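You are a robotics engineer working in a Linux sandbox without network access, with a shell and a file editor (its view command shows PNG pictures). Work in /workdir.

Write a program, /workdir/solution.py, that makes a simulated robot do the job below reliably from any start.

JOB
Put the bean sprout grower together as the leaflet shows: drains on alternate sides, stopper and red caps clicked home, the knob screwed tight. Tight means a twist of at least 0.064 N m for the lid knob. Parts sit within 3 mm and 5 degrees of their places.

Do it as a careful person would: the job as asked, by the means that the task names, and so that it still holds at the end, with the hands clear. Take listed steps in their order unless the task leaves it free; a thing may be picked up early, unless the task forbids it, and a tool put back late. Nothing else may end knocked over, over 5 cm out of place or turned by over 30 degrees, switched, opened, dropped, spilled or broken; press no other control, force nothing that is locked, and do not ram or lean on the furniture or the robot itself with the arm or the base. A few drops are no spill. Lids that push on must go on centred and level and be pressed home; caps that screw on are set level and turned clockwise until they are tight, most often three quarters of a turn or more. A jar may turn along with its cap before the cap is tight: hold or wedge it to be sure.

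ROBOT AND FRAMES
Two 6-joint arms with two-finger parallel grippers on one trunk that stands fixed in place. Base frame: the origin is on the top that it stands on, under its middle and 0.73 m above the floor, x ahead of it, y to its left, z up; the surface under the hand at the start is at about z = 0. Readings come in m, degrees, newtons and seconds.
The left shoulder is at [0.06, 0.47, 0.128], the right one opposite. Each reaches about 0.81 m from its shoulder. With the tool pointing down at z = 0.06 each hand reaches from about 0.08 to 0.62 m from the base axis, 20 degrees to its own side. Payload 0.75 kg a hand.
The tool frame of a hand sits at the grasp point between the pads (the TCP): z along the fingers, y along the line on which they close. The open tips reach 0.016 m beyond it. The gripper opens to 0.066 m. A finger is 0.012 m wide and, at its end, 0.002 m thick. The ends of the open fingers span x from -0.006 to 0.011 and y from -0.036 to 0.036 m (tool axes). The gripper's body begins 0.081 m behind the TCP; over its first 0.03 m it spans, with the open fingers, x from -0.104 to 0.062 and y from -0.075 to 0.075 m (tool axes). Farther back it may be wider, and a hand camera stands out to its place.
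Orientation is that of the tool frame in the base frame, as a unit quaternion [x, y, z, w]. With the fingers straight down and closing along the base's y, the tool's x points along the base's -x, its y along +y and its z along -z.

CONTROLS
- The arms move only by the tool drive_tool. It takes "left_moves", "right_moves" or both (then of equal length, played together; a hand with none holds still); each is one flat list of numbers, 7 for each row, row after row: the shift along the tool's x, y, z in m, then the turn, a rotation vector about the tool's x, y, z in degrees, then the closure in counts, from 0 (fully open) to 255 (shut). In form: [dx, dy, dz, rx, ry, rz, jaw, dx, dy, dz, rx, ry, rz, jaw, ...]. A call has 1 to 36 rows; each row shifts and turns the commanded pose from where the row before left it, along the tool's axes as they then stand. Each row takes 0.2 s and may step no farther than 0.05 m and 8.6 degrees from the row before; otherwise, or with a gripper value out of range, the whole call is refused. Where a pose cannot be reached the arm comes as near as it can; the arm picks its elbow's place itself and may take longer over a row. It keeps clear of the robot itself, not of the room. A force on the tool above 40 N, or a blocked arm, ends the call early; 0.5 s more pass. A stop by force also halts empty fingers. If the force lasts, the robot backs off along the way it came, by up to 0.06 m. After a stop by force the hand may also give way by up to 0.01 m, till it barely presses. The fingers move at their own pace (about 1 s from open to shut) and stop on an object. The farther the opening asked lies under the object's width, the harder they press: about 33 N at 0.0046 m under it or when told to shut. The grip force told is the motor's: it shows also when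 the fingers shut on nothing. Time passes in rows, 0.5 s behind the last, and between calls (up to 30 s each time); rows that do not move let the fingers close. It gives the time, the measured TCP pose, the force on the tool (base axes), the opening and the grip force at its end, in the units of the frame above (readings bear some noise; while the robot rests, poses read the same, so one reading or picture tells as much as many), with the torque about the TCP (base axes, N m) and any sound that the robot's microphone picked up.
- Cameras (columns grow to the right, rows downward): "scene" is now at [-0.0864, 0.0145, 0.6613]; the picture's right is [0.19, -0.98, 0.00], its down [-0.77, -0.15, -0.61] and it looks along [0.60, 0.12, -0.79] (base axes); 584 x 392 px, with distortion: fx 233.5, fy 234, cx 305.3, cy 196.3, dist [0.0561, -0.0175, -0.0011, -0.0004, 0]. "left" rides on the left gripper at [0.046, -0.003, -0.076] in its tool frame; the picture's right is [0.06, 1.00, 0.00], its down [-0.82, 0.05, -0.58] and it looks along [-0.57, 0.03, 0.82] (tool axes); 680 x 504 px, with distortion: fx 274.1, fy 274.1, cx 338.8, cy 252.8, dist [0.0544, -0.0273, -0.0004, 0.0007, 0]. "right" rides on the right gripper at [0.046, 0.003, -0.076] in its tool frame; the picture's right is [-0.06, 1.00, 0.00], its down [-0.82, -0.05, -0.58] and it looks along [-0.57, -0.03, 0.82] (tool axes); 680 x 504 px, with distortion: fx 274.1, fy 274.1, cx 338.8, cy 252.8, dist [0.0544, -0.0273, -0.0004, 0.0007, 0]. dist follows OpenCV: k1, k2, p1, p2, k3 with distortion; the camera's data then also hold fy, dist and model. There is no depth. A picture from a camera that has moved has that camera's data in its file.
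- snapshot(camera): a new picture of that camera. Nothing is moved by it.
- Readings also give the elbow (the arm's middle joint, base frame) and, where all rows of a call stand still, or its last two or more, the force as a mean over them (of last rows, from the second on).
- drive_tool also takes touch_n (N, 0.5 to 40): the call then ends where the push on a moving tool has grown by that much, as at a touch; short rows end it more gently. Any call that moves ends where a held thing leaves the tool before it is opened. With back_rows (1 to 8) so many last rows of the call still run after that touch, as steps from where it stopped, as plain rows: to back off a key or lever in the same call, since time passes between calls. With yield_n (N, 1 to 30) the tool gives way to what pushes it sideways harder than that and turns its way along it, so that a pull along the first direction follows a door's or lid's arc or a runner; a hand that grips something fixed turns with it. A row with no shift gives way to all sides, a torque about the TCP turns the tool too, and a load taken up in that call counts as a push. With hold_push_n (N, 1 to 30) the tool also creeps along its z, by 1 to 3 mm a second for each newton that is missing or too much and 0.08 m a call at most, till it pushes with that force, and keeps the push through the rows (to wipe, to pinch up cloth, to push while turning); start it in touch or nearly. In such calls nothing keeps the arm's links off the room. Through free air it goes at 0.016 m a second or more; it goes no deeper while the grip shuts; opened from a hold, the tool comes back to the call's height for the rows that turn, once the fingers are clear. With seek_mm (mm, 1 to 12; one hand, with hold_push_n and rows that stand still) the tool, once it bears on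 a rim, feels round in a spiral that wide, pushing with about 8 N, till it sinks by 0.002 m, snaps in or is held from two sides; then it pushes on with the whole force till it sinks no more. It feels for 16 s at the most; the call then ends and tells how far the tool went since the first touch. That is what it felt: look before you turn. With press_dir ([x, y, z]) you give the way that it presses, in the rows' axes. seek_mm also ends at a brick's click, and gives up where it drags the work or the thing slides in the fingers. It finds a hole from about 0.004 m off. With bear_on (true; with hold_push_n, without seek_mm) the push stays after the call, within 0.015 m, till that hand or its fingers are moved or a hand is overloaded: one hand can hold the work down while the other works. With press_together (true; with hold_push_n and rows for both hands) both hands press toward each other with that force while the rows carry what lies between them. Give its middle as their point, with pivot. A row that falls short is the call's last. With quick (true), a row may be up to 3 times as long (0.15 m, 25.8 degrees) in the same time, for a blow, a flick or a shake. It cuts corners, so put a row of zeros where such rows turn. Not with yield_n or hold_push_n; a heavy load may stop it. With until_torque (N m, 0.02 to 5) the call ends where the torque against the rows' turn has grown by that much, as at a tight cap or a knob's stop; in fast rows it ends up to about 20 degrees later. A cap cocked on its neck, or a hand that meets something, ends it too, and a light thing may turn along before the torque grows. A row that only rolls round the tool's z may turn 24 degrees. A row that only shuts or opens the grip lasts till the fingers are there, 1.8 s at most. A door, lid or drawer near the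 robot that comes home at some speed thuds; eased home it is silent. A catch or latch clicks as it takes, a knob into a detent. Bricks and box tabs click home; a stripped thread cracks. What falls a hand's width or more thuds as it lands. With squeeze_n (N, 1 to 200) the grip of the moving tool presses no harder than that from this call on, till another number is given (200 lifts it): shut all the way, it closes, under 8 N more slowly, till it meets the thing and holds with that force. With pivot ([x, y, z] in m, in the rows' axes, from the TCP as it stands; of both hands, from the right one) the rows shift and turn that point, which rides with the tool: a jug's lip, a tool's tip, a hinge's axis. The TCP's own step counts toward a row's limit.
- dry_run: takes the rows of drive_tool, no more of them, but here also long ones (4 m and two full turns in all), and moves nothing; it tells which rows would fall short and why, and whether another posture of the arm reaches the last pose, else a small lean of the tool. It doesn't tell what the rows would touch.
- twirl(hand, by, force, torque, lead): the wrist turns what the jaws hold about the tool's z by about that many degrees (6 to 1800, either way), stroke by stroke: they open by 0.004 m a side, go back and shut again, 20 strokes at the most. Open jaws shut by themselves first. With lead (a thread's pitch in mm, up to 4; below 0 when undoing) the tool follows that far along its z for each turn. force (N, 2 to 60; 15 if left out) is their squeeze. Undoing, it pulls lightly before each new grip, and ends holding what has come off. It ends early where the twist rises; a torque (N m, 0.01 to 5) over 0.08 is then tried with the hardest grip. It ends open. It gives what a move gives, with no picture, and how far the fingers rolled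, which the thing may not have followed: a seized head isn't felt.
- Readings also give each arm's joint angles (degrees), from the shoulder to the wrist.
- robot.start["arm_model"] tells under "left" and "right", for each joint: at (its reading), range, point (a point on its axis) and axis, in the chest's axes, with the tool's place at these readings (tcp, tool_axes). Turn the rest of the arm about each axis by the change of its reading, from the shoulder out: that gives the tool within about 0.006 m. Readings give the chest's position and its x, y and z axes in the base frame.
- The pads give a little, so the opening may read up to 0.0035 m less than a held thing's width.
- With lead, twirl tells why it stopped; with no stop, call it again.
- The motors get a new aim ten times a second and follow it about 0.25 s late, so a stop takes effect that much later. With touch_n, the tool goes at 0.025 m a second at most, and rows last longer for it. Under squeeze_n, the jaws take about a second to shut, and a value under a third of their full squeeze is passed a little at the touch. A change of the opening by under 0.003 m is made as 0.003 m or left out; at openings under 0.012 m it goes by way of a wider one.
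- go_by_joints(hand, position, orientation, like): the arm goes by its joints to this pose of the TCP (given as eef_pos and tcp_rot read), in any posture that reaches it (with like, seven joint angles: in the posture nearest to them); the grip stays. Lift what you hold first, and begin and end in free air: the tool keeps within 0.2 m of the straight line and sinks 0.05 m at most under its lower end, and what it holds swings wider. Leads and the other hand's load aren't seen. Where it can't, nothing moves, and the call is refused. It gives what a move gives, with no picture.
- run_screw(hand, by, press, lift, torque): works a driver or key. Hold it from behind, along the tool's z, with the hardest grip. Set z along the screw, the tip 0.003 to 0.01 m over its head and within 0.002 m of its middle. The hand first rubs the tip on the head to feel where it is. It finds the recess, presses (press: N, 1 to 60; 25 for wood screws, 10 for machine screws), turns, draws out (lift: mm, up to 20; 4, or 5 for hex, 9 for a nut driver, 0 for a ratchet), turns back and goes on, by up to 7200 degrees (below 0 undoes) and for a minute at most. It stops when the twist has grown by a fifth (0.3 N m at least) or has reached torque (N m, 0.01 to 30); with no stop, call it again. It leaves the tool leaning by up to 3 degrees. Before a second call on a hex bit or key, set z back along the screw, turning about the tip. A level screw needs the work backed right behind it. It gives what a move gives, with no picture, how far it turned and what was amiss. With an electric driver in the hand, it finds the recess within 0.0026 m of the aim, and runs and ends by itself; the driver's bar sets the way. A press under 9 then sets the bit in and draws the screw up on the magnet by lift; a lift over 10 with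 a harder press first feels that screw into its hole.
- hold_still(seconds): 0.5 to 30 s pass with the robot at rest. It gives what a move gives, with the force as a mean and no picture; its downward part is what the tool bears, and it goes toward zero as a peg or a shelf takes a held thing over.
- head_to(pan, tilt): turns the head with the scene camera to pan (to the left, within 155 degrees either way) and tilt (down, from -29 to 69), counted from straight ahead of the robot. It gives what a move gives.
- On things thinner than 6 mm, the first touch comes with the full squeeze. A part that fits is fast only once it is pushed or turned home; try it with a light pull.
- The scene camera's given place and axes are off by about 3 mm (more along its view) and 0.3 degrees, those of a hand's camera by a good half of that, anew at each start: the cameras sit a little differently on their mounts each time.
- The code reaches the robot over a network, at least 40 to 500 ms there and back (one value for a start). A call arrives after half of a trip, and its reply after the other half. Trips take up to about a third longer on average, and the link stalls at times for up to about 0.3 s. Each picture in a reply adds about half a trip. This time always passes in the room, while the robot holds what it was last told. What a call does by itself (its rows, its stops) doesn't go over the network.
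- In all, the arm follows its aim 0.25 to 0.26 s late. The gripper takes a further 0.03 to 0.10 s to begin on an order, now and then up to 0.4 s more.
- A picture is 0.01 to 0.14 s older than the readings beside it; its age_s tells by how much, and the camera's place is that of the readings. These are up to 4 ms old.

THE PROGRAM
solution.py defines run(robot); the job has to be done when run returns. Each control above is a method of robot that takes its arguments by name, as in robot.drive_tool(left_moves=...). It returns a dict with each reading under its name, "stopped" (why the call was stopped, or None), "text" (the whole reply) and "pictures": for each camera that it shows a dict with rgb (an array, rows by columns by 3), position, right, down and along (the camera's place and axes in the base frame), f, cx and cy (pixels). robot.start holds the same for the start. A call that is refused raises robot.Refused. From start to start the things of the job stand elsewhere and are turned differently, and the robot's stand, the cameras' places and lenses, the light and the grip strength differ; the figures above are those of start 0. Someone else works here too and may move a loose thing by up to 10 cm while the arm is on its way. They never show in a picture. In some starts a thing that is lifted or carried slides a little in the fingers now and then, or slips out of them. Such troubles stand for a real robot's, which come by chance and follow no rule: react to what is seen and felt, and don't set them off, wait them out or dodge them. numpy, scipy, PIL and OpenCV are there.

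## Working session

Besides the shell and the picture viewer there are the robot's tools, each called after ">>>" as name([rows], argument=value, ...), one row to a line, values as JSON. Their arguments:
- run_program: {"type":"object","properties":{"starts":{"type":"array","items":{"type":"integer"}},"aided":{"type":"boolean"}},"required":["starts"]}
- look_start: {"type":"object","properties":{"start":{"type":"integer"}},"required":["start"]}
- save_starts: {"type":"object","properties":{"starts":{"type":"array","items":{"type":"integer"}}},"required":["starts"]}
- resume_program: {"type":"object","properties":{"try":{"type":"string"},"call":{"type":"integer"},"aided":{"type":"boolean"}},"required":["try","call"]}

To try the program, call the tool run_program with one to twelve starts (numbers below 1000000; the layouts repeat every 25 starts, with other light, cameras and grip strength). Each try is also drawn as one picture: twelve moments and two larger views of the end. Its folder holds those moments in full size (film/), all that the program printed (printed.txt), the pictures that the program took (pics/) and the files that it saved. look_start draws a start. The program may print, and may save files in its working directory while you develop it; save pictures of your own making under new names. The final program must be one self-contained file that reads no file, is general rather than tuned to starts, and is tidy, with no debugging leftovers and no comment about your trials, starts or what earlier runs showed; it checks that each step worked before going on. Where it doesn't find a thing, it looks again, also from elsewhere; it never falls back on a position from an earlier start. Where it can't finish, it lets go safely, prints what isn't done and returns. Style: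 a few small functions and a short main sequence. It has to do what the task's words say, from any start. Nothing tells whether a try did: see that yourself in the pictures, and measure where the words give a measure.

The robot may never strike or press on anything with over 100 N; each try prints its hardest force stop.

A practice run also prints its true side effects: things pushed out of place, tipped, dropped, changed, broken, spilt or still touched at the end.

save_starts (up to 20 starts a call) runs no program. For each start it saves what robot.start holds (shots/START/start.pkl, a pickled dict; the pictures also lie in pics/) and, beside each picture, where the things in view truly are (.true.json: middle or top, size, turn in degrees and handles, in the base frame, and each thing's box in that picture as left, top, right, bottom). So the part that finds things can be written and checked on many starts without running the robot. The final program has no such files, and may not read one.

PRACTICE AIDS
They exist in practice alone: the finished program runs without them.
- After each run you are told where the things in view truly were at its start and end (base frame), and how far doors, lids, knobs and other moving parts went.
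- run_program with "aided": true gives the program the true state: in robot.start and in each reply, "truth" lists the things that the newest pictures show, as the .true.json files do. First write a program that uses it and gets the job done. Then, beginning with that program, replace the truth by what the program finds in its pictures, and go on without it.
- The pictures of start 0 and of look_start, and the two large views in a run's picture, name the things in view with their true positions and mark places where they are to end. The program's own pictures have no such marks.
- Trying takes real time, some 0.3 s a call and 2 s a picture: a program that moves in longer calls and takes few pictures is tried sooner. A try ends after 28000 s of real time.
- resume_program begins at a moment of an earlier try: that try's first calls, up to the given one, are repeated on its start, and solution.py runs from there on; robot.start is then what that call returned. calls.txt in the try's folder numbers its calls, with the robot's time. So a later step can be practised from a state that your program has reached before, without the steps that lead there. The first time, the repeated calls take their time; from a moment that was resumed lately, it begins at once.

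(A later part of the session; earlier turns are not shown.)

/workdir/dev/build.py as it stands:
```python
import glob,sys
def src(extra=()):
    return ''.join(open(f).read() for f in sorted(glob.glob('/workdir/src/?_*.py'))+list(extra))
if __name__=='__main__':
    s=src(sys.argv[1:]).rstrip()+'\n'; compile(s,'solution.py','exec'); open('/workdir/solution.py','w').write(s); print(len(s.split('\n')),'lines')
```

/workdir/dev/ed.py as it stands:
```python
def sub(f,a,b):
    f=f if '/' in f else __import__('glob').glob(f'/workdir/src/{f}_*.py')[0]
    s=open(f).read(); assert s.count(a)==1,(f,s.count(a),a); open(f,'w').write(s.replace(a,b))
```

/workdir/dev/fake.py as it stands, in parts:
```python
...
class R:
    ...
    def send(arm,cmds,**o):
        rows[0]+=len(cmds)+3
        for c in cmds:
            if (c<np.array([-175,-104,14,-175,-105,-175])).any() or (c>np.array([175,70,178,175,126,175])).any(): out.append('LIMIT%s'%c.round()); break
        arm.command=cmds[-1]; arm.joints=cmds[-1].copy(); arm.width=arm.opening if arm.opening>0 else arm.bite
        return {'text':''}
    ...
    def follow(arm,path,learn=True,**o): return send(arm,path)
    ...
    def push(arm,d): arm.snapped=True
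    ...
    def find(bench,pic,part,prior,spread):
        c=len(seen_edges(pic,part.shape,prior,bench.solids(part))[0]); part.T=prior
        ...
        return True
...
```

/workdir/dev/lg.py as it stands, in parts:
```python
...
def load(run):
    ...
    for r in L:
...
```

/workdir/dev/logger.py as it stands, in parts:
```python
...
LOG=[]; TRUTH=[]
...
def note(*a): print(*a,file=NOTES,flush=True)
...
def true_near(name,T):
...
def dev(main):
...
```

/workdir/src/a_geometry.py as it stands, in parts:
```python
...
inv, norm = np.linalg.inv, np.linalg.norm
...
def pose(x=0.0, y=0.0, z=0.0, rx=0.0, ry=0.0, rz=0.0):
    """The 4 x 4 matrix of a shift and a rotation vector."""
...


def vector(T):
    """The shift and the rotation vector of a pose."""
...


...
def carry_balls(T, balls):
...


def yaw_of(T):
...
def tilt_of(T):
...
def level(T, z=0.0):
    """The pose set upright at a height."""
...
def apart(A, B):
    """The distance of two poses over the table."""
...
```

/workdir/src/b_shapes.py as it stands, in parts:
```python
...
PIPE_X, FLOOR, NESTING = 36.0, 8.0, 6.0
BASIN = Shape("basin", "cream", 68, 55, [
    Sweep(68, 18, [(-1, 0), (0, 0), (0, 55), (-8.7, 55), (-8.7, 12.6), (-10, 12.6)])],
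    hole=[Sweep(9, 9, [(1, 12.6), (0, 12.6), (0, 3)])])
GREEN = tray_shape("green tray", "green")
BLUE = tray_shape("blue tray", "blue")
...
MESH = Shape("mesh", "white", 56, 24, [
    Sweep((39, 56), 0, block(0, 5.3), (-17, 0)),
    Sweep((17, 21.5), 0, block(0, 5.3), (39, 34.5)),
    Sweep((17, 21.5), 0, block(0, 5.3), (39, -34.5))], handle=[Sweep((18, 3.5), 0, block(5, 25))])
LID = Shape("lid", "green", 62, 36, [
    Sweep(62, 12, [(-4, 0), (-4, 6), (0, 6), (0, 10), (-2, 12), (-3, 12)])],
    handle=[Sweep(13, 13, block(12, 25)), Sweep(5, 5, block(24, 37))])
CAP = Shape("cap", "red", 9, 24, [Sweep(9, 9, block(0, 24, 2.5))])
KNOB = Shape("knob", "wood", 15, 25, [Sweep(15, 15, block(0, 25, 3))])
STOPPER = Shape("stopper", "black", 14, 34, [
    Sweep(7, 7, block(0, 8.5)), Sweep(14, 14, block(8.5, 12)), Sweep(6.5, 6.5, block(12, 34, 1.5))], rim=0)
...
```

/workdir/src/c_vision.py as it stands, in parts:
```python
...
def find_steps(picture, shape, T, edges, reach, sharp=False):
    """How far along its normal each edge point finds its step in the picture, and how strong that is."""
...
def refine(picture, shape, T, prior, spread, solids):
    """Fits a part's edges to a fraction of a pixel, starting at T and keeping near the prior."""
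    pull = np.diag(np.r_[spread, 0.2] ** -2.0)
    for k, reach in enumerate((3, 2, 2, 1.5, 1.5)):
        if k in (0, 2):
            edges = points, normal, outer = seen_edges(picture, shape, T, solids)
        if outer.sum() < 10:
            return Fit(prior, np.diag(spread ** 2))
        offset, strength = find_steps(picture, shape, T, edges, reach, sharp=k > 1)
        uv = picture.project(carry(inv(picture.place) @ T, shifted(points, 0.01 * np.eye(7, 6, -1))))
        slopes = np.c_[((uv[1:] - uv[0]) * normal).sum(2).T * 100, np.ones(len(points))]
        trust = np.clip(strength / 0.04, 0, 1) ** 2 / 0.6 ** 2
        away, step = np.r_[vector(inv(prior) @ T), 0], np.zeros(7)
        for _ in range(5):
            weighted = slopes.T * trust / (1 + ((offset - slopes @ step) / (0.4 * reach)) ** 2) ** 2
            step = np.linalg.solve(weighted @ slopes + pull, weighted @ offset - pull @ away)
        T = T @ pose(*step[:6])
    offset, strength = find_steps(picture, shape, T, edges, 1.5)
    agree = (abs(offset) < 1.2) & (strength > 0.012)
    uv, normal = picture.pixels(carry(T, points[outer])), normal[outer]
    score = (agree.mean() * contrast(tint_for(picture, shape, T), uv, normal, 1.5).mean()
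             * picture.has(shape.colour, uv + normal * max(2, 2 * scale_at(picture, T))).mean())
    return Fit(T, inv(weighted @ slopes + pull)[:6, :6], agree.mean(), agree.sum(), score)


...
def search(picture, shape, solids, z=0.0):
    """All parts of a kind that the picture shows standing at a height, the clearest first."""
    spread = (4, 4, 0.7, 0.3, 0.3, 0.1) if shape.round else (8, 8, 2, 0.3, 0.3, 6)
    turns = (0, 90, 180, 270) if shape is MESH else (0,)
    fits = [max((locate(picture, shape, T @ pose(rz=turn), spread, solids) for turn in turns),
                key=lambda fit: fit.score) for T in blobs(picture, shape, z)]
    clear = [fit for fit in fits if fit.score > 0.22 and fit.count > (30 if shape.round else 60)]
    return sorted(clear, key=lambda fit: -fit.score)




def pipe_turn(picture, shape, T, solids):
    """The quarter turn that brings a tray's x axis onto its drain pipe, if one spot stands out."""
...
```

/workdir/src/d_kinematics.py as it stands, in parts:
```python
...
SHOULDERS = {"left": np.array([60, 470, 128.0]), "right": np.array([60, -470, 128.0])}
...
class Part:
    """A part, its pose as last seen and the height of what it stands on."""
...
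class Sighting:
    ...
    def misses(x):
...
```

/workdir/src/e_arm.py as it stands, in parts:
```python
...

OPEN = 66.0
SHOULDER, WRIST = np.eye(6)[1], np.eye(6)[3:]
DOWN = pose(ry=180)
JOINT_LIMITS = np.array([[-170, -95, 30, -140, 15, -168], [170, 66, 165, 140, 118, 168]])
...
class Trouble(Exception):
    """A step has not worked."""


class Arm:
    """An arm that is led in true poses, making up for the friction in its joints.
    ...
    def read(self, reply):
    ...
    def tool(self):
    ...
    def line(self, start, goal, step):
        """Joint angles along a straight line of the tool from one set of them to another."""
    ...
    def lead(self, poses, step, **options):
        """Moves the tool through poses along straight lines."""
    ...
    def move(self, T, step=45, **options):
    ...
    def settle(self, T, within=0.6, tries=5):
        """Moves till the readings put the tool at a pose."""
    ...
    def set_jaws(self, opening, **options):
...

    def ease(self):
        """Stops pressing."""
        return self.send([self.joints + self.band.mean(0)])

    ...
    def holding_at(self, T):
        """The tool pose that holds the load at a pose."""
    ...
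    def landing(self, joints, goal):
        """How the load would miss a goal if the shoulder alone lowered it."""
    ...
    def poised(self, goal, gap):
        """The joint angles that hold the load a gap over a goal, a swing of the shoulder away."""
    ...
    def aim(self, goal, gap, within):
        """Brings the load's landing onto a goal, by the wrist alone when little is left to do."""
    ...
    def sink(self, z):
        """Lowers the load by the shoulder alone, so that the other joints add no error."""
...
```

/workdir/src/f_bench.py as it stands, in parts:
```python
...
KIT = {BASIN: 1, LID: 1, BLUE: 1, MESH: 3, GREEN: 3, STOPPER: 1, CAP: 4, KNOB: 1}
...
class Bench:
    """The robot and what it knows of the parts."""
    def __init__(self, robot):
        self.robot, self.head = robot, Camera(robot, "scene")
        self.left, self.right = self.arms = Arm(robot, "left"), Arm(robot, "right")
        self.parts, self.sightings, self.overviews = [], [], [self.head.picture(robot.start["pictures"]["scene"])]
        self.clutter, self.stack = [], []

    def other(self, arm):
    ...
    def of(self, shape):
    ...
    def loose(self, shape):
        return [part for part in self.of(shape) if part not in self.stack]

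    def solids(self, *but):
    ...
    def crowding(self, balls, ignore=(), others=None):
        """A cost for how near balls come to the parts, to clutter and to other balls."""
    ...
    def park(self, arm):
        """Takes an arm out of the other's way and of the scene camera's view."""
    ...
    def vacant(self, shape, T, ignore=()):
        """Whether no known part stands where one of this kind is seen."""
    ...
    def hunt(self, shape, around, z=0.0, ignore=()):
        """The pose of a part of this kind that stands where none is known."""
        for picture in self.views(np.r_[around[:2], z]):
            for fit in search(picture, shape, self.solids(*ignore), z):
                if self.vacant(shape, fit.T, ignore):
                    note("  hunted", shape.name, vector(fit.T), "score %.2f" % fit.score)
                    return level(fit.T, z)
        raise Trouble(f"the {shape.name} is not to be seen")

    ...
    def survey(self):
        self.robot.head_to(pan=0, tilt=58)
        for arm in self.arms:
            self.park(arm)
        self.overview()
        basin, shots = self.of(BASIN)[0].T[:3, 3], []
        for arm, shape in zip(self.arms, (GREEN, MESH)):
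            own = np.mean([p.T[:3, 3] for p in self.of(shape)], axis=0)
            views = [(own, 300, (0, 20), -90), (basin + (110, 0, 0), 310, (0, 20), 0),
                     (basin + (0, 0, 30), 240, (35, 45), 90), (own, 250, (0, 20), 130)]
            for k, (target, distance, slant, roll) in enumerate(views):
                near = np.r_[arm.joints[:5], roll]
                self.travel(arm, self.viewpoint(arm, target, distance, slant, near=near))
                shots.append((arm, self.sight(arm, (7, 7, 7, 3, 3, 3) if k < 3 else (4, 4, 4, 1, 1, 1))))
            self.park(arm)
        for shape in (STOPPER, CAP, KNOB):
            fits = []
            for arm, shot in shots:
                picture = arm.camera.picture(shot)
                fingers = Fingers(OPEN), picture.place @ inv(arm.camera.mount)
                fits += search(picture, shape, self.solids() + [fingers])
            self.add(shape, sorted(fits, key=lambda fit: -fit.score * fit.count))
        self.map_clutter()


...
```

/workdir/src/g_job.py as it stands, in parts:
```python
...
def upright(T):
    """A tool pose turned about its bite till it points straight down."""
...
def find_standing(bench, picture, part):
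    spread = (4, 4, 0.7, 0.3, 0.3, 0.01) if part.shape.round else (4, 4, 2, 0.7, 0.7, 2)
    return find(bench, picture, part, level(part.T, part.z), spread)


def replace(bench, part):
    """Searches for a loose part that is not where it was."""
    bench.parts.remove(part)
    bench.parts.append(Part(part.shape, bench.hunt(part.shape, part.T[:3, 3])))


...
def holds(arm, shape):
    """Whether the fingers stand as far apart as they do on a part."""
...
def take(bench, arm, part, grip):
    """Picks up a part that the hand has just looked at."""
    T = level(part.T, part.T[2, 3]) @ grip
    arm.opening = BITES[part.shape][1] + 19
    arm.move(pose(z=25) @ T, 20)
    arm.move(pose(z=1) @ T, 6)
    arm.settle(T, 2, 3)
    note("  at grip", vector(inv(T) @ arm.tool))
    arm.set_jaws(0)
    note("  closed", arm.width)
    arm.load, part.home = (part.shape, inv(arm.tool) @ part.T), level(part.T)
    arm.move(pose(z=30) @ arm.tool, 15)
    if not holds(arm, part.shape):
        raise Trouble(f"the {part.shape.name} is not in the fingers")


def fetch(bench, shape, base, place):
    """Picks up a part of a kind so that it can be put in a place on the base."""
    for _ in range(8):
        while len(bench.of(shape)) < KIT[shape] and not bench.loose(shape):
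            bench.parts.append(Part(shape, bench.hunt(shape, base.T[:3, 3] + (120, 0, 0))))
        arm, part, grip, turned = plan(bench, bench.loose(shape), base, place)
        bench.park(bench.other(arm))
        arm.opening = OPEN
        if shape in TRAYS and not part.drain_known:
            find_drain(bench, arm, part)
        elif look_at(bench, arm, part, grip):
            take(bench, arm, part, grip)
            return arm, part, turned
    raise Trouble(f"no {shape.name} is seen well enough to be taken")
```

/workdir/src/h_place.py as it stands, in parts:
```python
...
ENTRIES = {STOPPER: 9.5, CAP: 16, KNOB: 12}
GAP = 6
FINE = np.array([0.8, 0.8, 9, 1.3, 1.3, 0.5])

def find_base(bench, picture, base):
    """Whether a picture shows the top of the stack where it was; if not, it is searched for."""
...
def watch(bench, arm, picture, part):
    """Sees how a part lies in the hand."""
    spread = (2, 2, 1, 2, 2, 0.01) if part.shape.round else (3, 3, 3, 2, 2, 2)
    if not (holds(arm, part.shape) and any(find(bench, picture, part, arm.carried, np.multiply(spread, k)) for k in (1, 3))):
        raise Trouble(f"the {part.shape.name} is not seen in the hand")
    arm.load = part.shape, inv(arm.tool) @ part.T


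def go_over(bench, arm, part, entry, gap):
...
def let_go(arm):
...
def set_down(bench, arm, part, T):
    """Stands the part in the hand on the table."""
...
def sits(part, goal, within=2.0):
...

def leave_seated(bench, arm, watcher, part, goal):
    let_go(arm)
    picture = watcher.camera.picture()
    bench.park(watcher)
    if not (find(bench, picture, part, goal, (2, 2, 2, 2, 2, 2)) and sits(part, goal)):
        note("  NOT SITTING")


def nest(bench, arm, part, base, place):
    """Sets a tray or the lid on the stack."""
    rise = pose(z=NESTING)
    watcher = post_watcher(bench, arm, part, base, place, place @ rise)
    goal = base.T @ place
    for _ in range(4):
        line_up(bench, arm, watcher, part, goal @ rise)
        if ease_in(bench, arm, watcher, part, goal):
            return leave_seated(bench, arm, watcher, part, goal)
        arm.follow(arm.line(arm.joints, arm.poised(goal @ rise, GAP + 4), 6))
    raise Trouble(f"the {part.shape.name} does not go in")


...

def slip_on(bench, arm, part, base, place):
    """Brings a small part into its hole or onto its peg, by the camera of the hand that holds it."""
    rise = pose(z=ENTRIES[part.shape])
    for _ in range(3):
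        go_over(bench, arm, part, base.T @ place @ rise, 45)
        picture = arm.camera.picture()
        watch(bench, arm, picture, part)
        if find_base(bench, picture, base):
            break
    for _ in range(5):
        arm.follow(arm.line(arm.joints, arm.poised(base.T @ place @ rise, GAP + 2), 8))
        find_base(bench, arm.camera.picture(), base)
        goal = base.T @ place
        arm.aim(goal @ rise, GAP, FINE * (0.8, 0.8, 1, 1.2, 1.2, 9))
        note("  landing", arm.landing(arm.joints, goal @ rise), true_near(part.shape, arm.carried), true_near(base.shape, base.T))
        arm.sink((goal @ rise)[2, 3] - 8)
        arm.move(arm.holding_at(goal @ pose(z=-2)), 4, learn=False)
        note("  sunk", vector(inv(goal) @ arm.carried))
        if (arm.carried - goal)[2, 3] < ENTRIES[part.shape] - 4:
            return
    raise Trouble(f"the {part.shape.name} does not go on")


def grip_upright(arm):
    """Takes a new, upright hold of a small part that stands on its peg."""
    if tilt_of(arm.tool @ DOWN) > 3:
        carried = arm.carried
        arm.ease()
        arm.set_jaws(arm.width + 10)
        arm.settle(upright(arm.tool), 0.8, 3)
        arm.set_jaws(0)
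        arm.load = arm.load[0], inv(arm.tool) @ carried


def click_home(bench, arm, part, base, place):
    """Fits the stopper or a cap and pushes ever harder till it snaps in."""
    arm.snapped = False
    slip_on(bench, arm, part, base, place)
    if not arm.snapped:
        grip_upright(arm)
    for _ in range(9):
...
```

```bash
cd /workdir/dev; python3 - <<'EOF'
from ed import sub
import re
# vision: the knob is of nearly the table's colour
sub('c','''    offset, strength = find_steps(picture, shape, T, edges, 1.5)
    agree = (abs(offset) < 1.2) & (strength > 0.012)
''','''    crisp = (abs(offset) < 0.8) & (strength > 0.05)
    offset, strength = find_steps(picture, shape, T, edges, 1.5)
    agree = (abs(offset) < 1.2) & (strength > 0.012) | crisp & (shape is KNOB)
''')
sub('c','''    return sorted(clear, key=lambda fit: -fit.score)




''','''    return sorted(clear, key=lambda fit: -fit.score)


''')
# bench
sub('f','''        self.clutter, self.stack = [], []
''','''        self.clutter, self.stack, self.misses = [], [], []
''')
sub('f','''        return [part for part in self.of(shape) if part not in self.stack]
''','''        """The parts of a kind still to be fitted; one that lies askew on the stack comes before all others."""
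        parts = [part for part in self.of(shape) if part not in self.stack]
        return [part for part in parts if part.z > 0] or parts
''')
sub('f','''                if self.vacant(shape, fit.T, ignore):
''','''                if self.vacant(shape, fit.T, ignore) and sum(apart(fit.T, T) < 10 for T in self.misses) < 2:
''')
sub('f','''        basin, shots = self.of(BASIN)[0].T[:3, 3], []
        for arm, shape in zip(self.arms, (GREEN, MESH)):
            own = np.mean([p.T[:3, 3] for p in self.of(shape)], axis=0)
''','''        if not self.of(BASIN):
            self.parts.append(Part(BASIN, self.hunt(BASIN, np.mean([a.tool[:3, 3] for a in self.arms], axis=0))))
        basin, shots = self.of(BASIN)[0].T[:3, 3], []
        for arm in self.arms:
            nearest = sorted((p.T[:3, 3] for p in self.parts), key=lambda at: -at[1] * SHOULDERS[arm.side][1])
            own = np.mean(nearest[:5], axis=0)
''')
s=open('/workdir/src/f_bench.py').read().rstrip()+'\n\n\n'; open('/workdir/src/f_bench.py','w').write(s)
# job
sub('g','''    spread = (4, 4, 0.7, 0.3, 0.3, 0.01) if part.shape.round else (4, 4, 2, 0.7, 0.7, 2)
    return find(bench, picture, part, level(part.T, part.z), spread)
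''','''    """Finds a part upright where it was, or else askew if it has been left loose on the stack."""
    spread = (4, 4, 0.7, 0.3, 0.3, 0.01) if part.shape.round else (4, 4, 2, 0.7, 0.7, 2)
    return (find(bench, picture, part, level(part.T, part.z), spread)
            or part.z > 0 and part not in bench.stack
            and find(bench, picture, part, level(part.T, part.z + 10), (6, 6, 10, 9, 9, 4)))
''')
sub('g','''    bench.parts.remove(part)
''','''    bench.parts.remove(part)
    bench.misses.append(part.T)
''')
sub('g','''    """Picks up a part that the hand has just looked at."""
    T = level(part.T, part.T[2, 3]) @ grip
''','''    """Grips a part that the hand has just looked at."""
    T = (part.T if part.z else level(part.T, part.T[2, 3])) @ grip
''')
sub('g','''    arm.load, part.home = (part.shape, inv(arm.tool) @ part.T), level(part.T)
    arm.move(pose(z=30) @ arm.tool, 15)
    if not holds(arm, part.shape):
        raise Trouble(f"the {part.shape.name} is not in the fingers")
''','''    arm.load, part.home = (part.shape, inv(arm.tool) @ part.T), part.home if part.z else level(part.T)
    if not holds(arm, part.shape):
        raise Trouble(f"the {part.shape.name} is not in the fingers")
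''')
sub('g','''    """Picks up a part of a kind so''','''    """Grips a part of a kind so''')
s=open('/workdir/src/h_place.py').read()
a=s.index('def leave_seated'); b=s.index('def nest(')
s=s[:a]+'''def leave_seated(bench, arm, watcher, part, goal):
    """Lets go, and sees with either hand's camera that the part sits."""
    let_go(arm)
    part.z = goal[2, 3]
    if not any(find(bench, looker.camera.picture(), part, goal, (2,) * 6) and sits(part, goal)
               for looker in (watcher, arm)):
        raise Trouble(f"the {part.shape.name} does not sit")
    bench.park(watcher)


'''+s[b:]
a=s.index('def slip_on')
s=s[:a]+'''def slip_on(bench, arm, part, base, place):
    """Brings a small part into its hole or onto its peg, by the camera of the hand that holds it."""
    rise = pose(z=ENTRIES[part.shape])
    for nudge in ((0, 0), (0, 0), (2, 0), (-2, 0), (0, 2), (0, -2)):
        go_over(bench, arm, part, base.T @ place @ rise, 45)
        picture = arm.camera.picture()
        watch(bench, arm, picture, part)
        if not find_base(bench, picture, base):
            continue
        arm.follow(arm.line(arm.joints, arm.poised(base.T @ place @ rise, GAP + 2), 8))
        if not find_base(bench, arm.camera.picture(), base):
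            continue
        goal = base.T @ place @ pose(*nudge)
        arm.aim(goal @ rise, GAP, FINE * (0.8, 0.8, 1, 1.2, 1.2, 9))
        note("  landing", arm.landing(arm.joints, goal @ rise), true_near(part.shape, arm.carried), true_near(base.shape, base.T))
        arm.sink((goal @ rise)[2, 3] - 8)
        arm.move(arm.holding_at(goal @ pose(z=-2)), 4, learn=False)
        note("  sunk", vector(inv(goal) @ arm.carried))
        if arm.snapped or (arm.carried - goal)[2, 3] < ENTRIES[part.shape] - 4:
            return
        arm.move(pose(z=25) @ arm.tool, 8)
    raise Trouble(f"the {part.shape.name} does not go on")


def grip_upright(arm):
    """Takes a new hold, upright and centred, of a small part that stands on its peg."""
    carried, T = arm.carried, upright(arm.tool)
    T[:2, 3] = carried[:2, 3]
    arm.ease()
    arm.set_jaws(arm.width + 10)
    arm.settle(T, 0.8, 3)
    arm.set_jaws(0)
    arm.load = arm.load[0], inv(arm.tool) @ carried


def click_home(bench, arm, part, base, place):
    """Fits the stopper or a cap and pushes ever harder till it snaps in."""
    arm.snapped = False
    slip_on(bench, arm, part, base, place)
    if not arm.snapped and tilt_of(arm.tool @ DOWN) > 3:
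        grip_upright(arm)
    with contextlib.suppress(Trouble):
        for _ in range(13):
            if not arm.snapped:
                arm.push(4)
                note("  push", vector(inv(base.T @ place) @ arm.carried), LOG[-1][arm.side + "_contact_force"])
    arm.ease()
    if not arm.snapped:
        raise Trouble(f"the {part.shape.name} does not snap in")
    let_go(arm)


def screw_on(bench, arm, part, base, place):
    """Sets the knob on its stud and turns it, stroke by stroke, till it twice withstands the twist."""
    arm.snapped = False
    slip_on(bench, arm, part, base, place)
    grip_upright(arm)
    arm.load, part.T, part.z = None, base.T @ place, base.z + place[2, 3]
    for _ in range(8):
        arm.push(5)
        start = arm.joints[5]
        tight = arm.twist(STROKE - start, 8) and arm.twist(24, 2)
        part.turned += arm.joints[5] - start
        note("  twisted", part.turned, tight, LOG[-1][arm.side + "_ft_torque"], true_near(KNOB, part.T), true_near(LID, base.T))
        arm.ease()
        if tight and part.turned > 360:
            return let_go(arm)
        arm.set_jaws(arm.width + 10)
        arm.follow([np.r_[arm.joints[:5], -STROKE]], learn=False)
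        arm.set_jaws(0)
    raise Stuck("the knob does not come tight")


def free_hands(bench):
    """Stands back what a hand still holds and parks both."""
    for arm in sorted(bench.arms, key=lambda arm: arm.opening > 0):
        if arm.load is not None:
            part = min(bench.loose(arm.load[0]), key=lambda part: norm((part.T - arm.carried)[:3, 3]))
            part.T, part.z = level(arm.carried), 0.0
            if holds(arm, part.shape):
                arm.move(pose(z=45) @ arm.tool, 15)
                bench.park(bench.other(arm))
                set_down(bench, arm, part, part.home)
        if arm.opening == 0:
            let_go(arm)
    for arm in bench.arms:
        bench.park(arm)


def put(bench, shape, base, place, fit):
    """Takes a part of a kind and fits it in a place on the base, trying anew if that fails."""
    note("=====", shape.name, bench.robot.n)
    for attempt in range(5):
        try:
            if attempt:
                free_hands(bench)
            arm, part, turned = fetch(bench, shape, base, place)
            arm.move(pose(z=30) @ arm.tool, 15)
            fit(bench, arm, part, base, turned)
        except (Trouble, bench.robot.Refused) as trouble:
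            print(f"Trying again: {trouble}.")
            note("  TROUBLE", trouble, bench.robot.n)
        else:
            part.T, part.z = base.T @ turned, base.z + place[2, 3]
            bench.stack.append(part)
            return part
    raise Stuck(f"the {shape.name} is not in its place")


def work_spot(bench, basin):
    """A spot with a free way to it, where both hands reach the top of the finished stack."""
    def cost(T):
        near, far = sorted(norm((T[:3, 3] - shoulder)[:2]) for shoulder in SHOULDERS.values())
        balls = np.vstack([carry_balls(U, BASIN.balls + (0, 0, 0, 8)) for U in (T, level((T + basin.T) / 2))])
        return (bench.crowding(balls, [basin])
                + max(near - 480, 0) / 5 + max(far - 510, 0) / 20 + abs(T[0, 3] - 200) / 40)

    return min((pose(x, y, rz=yaw) for x in range(180, 330, 10) for y in range(-90, 91, 6)
                for yaw in (-90, yaw_of(basin.T))), key=cost)


def draw_near(bench):
    """Slides the basin, which is too heavy to be lifted, to a handy spot with its label to the robot."""
    spot = work_spot(bench, bench.of(BASIN)[0])
    note("spot", vector(spot))
    try:
        arm, basin, _ = fetch(bench, BASIN, Part(BASIN, spot), np.eye(4))
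        way = [pose(z=10) @ arm.tool, arm.holding_at(pose(z=10) @ spot)]
        arm.lead(way + way[-1:], 5, learn=False)
        note("  drawn", vector(arm.carried), LOG[-1][arm.side + "_contact_force"], true_near(BASIN, arm.carried))
    except Trouble as trouble:
        print(f"The basin stays where it is: {trouble}.")
    if not bench.of(BASIN):
        raise Stuck("the basin is not to be seen")
    basin = bench.of(BASIN)[0]
    for arm in bench.arms:
        if arm.load is not None:
            arm.move(arm.holding_at(level(arm.carried)), 4, learn=False)
            basin.T = level(arm.carried)
            let_go(arm)
            find(bench, arm.camera.picture(), basin, basin.T, (7, 7, 2, 0.7, 0.7, 5))
    return basin


# ---------------------------------------------------------------- the job

def assemble(bench):
    top = draw_near(bench)
    bench.stack = [top]
    put(bench, STOPPER, top, pose(z=3), click_home)
    for shape, turn in ((GREEN, 0), (GREEN, 180), (GREEN, 180), (BLUE, 180)):
        top = put(bench, shape, top, pose(z=top.shape.height - NESTING, rz=turn), nest)
        if shape is GREEN:
            put(bench, MESH, top, pose(z=FLOOR), slide_in)
        put(bench, CAP, top, pose(PIPE_X, 0, FLOOR), click_home)
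    top = put(bench, LID, top, pose(z=top.shape.height - NESTING, rz=180), nest)
    put(bench, KNOB, top, pose(z=24), screw_on)


def run(robot):
    bench = Bench(robot)
    note(setattr(robot, "bench", bench))
    try:
        bench.survey()
        assemble(bench)
        print("The grower is put together.")
    except (Stuck, Trouble, robot.Refused) as trouble:
        left = [f"{count} x {shape.name}" for shape in KIT
                if (count := KIT[shape] - sum(part.shape is shape for part in bench.stack))]
        print(f"Giving up: {trouble}. Not fitted: {', '.join(left)}.")
    with contextlib.suppress(Trouble, robot.Refused):
        free_hands(bench)
'''
s=s.replace('''FINE = np.array''','''STROKE = 145
FINE = np.array''')
s=s.replace('''(2, 2, 1, 2, 2, 0.01) if part.shape.round''','''(2, 2, 1.5, 1.2, 1.2, 0.01) if part.shape.round''')
s=s.replace("for k in (1, 3))","for k in (1, 3, 6))")
s=s.replace('''    arm.load, part.T, part.z = None, base.T @ place, base.z + place[2, 3]
    for _ in range(8):''','''    arm.load, part.T, part.z, turned = None, base.T @ place, base.z + place[2, 3], 0
    for _ in range(8):''').replace('part.turned','turned')
open('/workdir/src/h_place.py','w').write(s)
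sub('e','''    """A step has not worked."""
''','''    """A step has not worked, and may be tried again."""


class Stuck(Exception):
    """The job cannot be finished."""
''')
sub('e','''    def ease(self):''','''    def twist(self, angle, step):
        """Rolls the tool clockwise. True if what it holds has stopped it by the torque of a tight screw."""
        try:
            self.send([self.command + k * step * WRIST[2] for k in range(1, max(2, int(angle / step) + 1))],
                      until_torque=TIGHT)
        except Trouble as trouble:
            return "torque" in str(trouble)
        return False

    def ease(self):''')
sub('e','''OPEN = 66.0
''','''OPEN = 66.0
TIGHT = 0.12  # N m
''')
EOF
cat > m.py <<'EOF'
run=dev(run)
EOF
python3 build.py logger.py m.py; cat fake.py
```

```text
1581 lines
"""kinematic dry run: perfect perception, reports path costs and views"""
from vis import *
import vis
class R:
    def __init__(s,st): s.start=st; s.n=0
def trial(n,verbose=False,shake=None):
    st=start(n); b=Bench(R(st)); b.parts=[Part(s,T) for s,T in alltru(n)]; b.map_clutter()
    out=[]; rows=[0]; cur=['']
    vis.LOG=[{'left_contact_force':0,'right_contact_force':0}]
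    def note(*a):
        if verbose: print(*a)
        if a[0]=='=====': cur[0]=a[1][0].upper(); out.append('|'+cur[0])
        if a[0]=='spot': out.append('spot(%d,%d,%d)'%tuple(a[1][[0,1,5]]))
        if a[0]=='plan' and (a[1]>30 or a[6]>16): out.append('plan%s%.0f/%.0f'%(a[2][0],a[1],a[6]))
        if a[0]=='  travel' and float(a[3].split()[1])>8: out.append('trav%s%s'%(a[1][0],a[3].split()[1]))
    vis.note=note
    def send(arm,cmds,**o):
        rows[0]+=len(cmds)+3
        for c in cmds:
            if (c<np.array([-175,-104,14,-175,-105,-175])).any() or (c>np.array([175,70,178,175,126,175])).any(): out.append('LIMIT%s'%c.round()); break
        arm.command=cmds[-1]; arm.joints=cmds[-1].copy(); arm.width=arm.opening if arm.opening>0 else arm.bite
        return {'text':''}
    Arm.send=send
    def follow(arm,path,learn=True,**o): return send(arm,path)
    Arm.follow=follow
    def push(arm,d): arm.snapped=True
    Arm.push=push; Arm.ease=lambda a:None
    def picture(cam,shot=None):
        arm=b.left if cam.name=='left' else b.right
        p=Picture.__new__(Picture); p.shot=st['pictures'][cam.name]; p.place=arm.tool@cam.mount; p.size=np.array([680,504]); rows[0]+=3; return p
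    HandCamera.picture=picture
    def find(bench,pic,part,prior,spread):
        c=len(seen_edges(pic,part.shape,prior,bench.solids(part))[0]); part.T=prior
        for a in b.arms: a.bite=BITES[part.shape][1] if a.load is None else a.bite
        if verbose: print('   see',part.shape.name,c)
        if c<(35 if part.shape.round else 50): out.append('see%s%d'%(part.shape.name[0],c))
        return True
    vis.find=find; vis.pipe_turn=lambda *a:0
    t0=time.process_time()
    try:
        for a in b.arms: a.bite=0; a.band*=0; b.park(a)
        b.clutter=b.clutter+[mk(b,n)]
        assemble(b)
        for a in b.arms: b.park(a)
    except Trouble as t: out.append('TROUBLE '+str(t))
    print(n,*out,'rows %d cpu %.0fs'%(rows[0],time.process_time()-t0),flush=True)
def mk(b,n):
    # stand-in for the second overview: the start picture with the hands' region cleared
    pic,d=b.clutter[0]; mask=np.uint8(d==0)
    things=json.load(open(f'/workdir/shots/{n}/pics/000_scene.true.json'))['things']; keep=np.zeros_like(mask)
    for t in things:
        if t['name'] not in NAMES:
            l,u,r,v=[int(x) for x in t['box']]; keep[max(u,0):v,max(l,0):r]=1
    inner=np.zeros_like(mask); cv2.fillConvexPoly(inner,cv2.convexHull(np.int32(pic.pixels(np.array([(x,y,0) for x in(170,750) for y in(-520,520)],float)))),1)
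    mask[(inner>0)&(keep==0)]=0
    return pic,cv2.distanceTransform(1-mask,cv2.DIST_L2,3)
if __name__=='__main__':
    v='-v' in sys.argv
    for n in [int(a) for a in sys.argv[1:] if a!='-v'] or range(25): trial(n,v)
```

```bash
cd /workdir/dev; python3 - <<'EOF'
from ed import sub
sub('./fake.py',"    Arm.push=push; Arm.ease=lambda a:None\n","""    Arm.push=push; Arm.ease=lambda a:None
    tw=[0]
    def twist(arm,a,s):
        tw[0]+=a; send(arm,[arm.joints+a*WRIST[2]]); return tw[0]>1080
    Arm.twist=twist
""")
sub('./fake.py',"'right_contact_force':0}","'right_contact_force':0,'left_ft_torque':0,'right_ft_torque':0}")
sub('./fake.py',"except Trouble as t","except (Trouble,Stuck) as t")
sub('./fake.py',"s.start=st; s.n=0","s.start=st; s.n=0; s.Refused=KeyError")
EOF
python3 fake.py 7 17 18
```

```text
7 spot(200,-48,-89) |S |G |M seem23 |C |G |M seem30 |C |G |M planr37/5 seem41 |C |B |C |L |K rows 2156 cpu 18s
17 spot(240,-90,-89) |S planr26/30 |G |M |C |G |M |C |G planl70/30 planl70/30 |M seem49 |C |B planl24/20 planl24/20 |C planr26/30 |L |K rows 2225 cpu 21s
18 spot(290,36,-89) |S |G |M |C |G |M |C |G |M |C |B |C planl28/30 travl12.5 |L planr25/20 |K travl16.7 travl30.9 travl16.8 rows 2155 cpu 21s
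```

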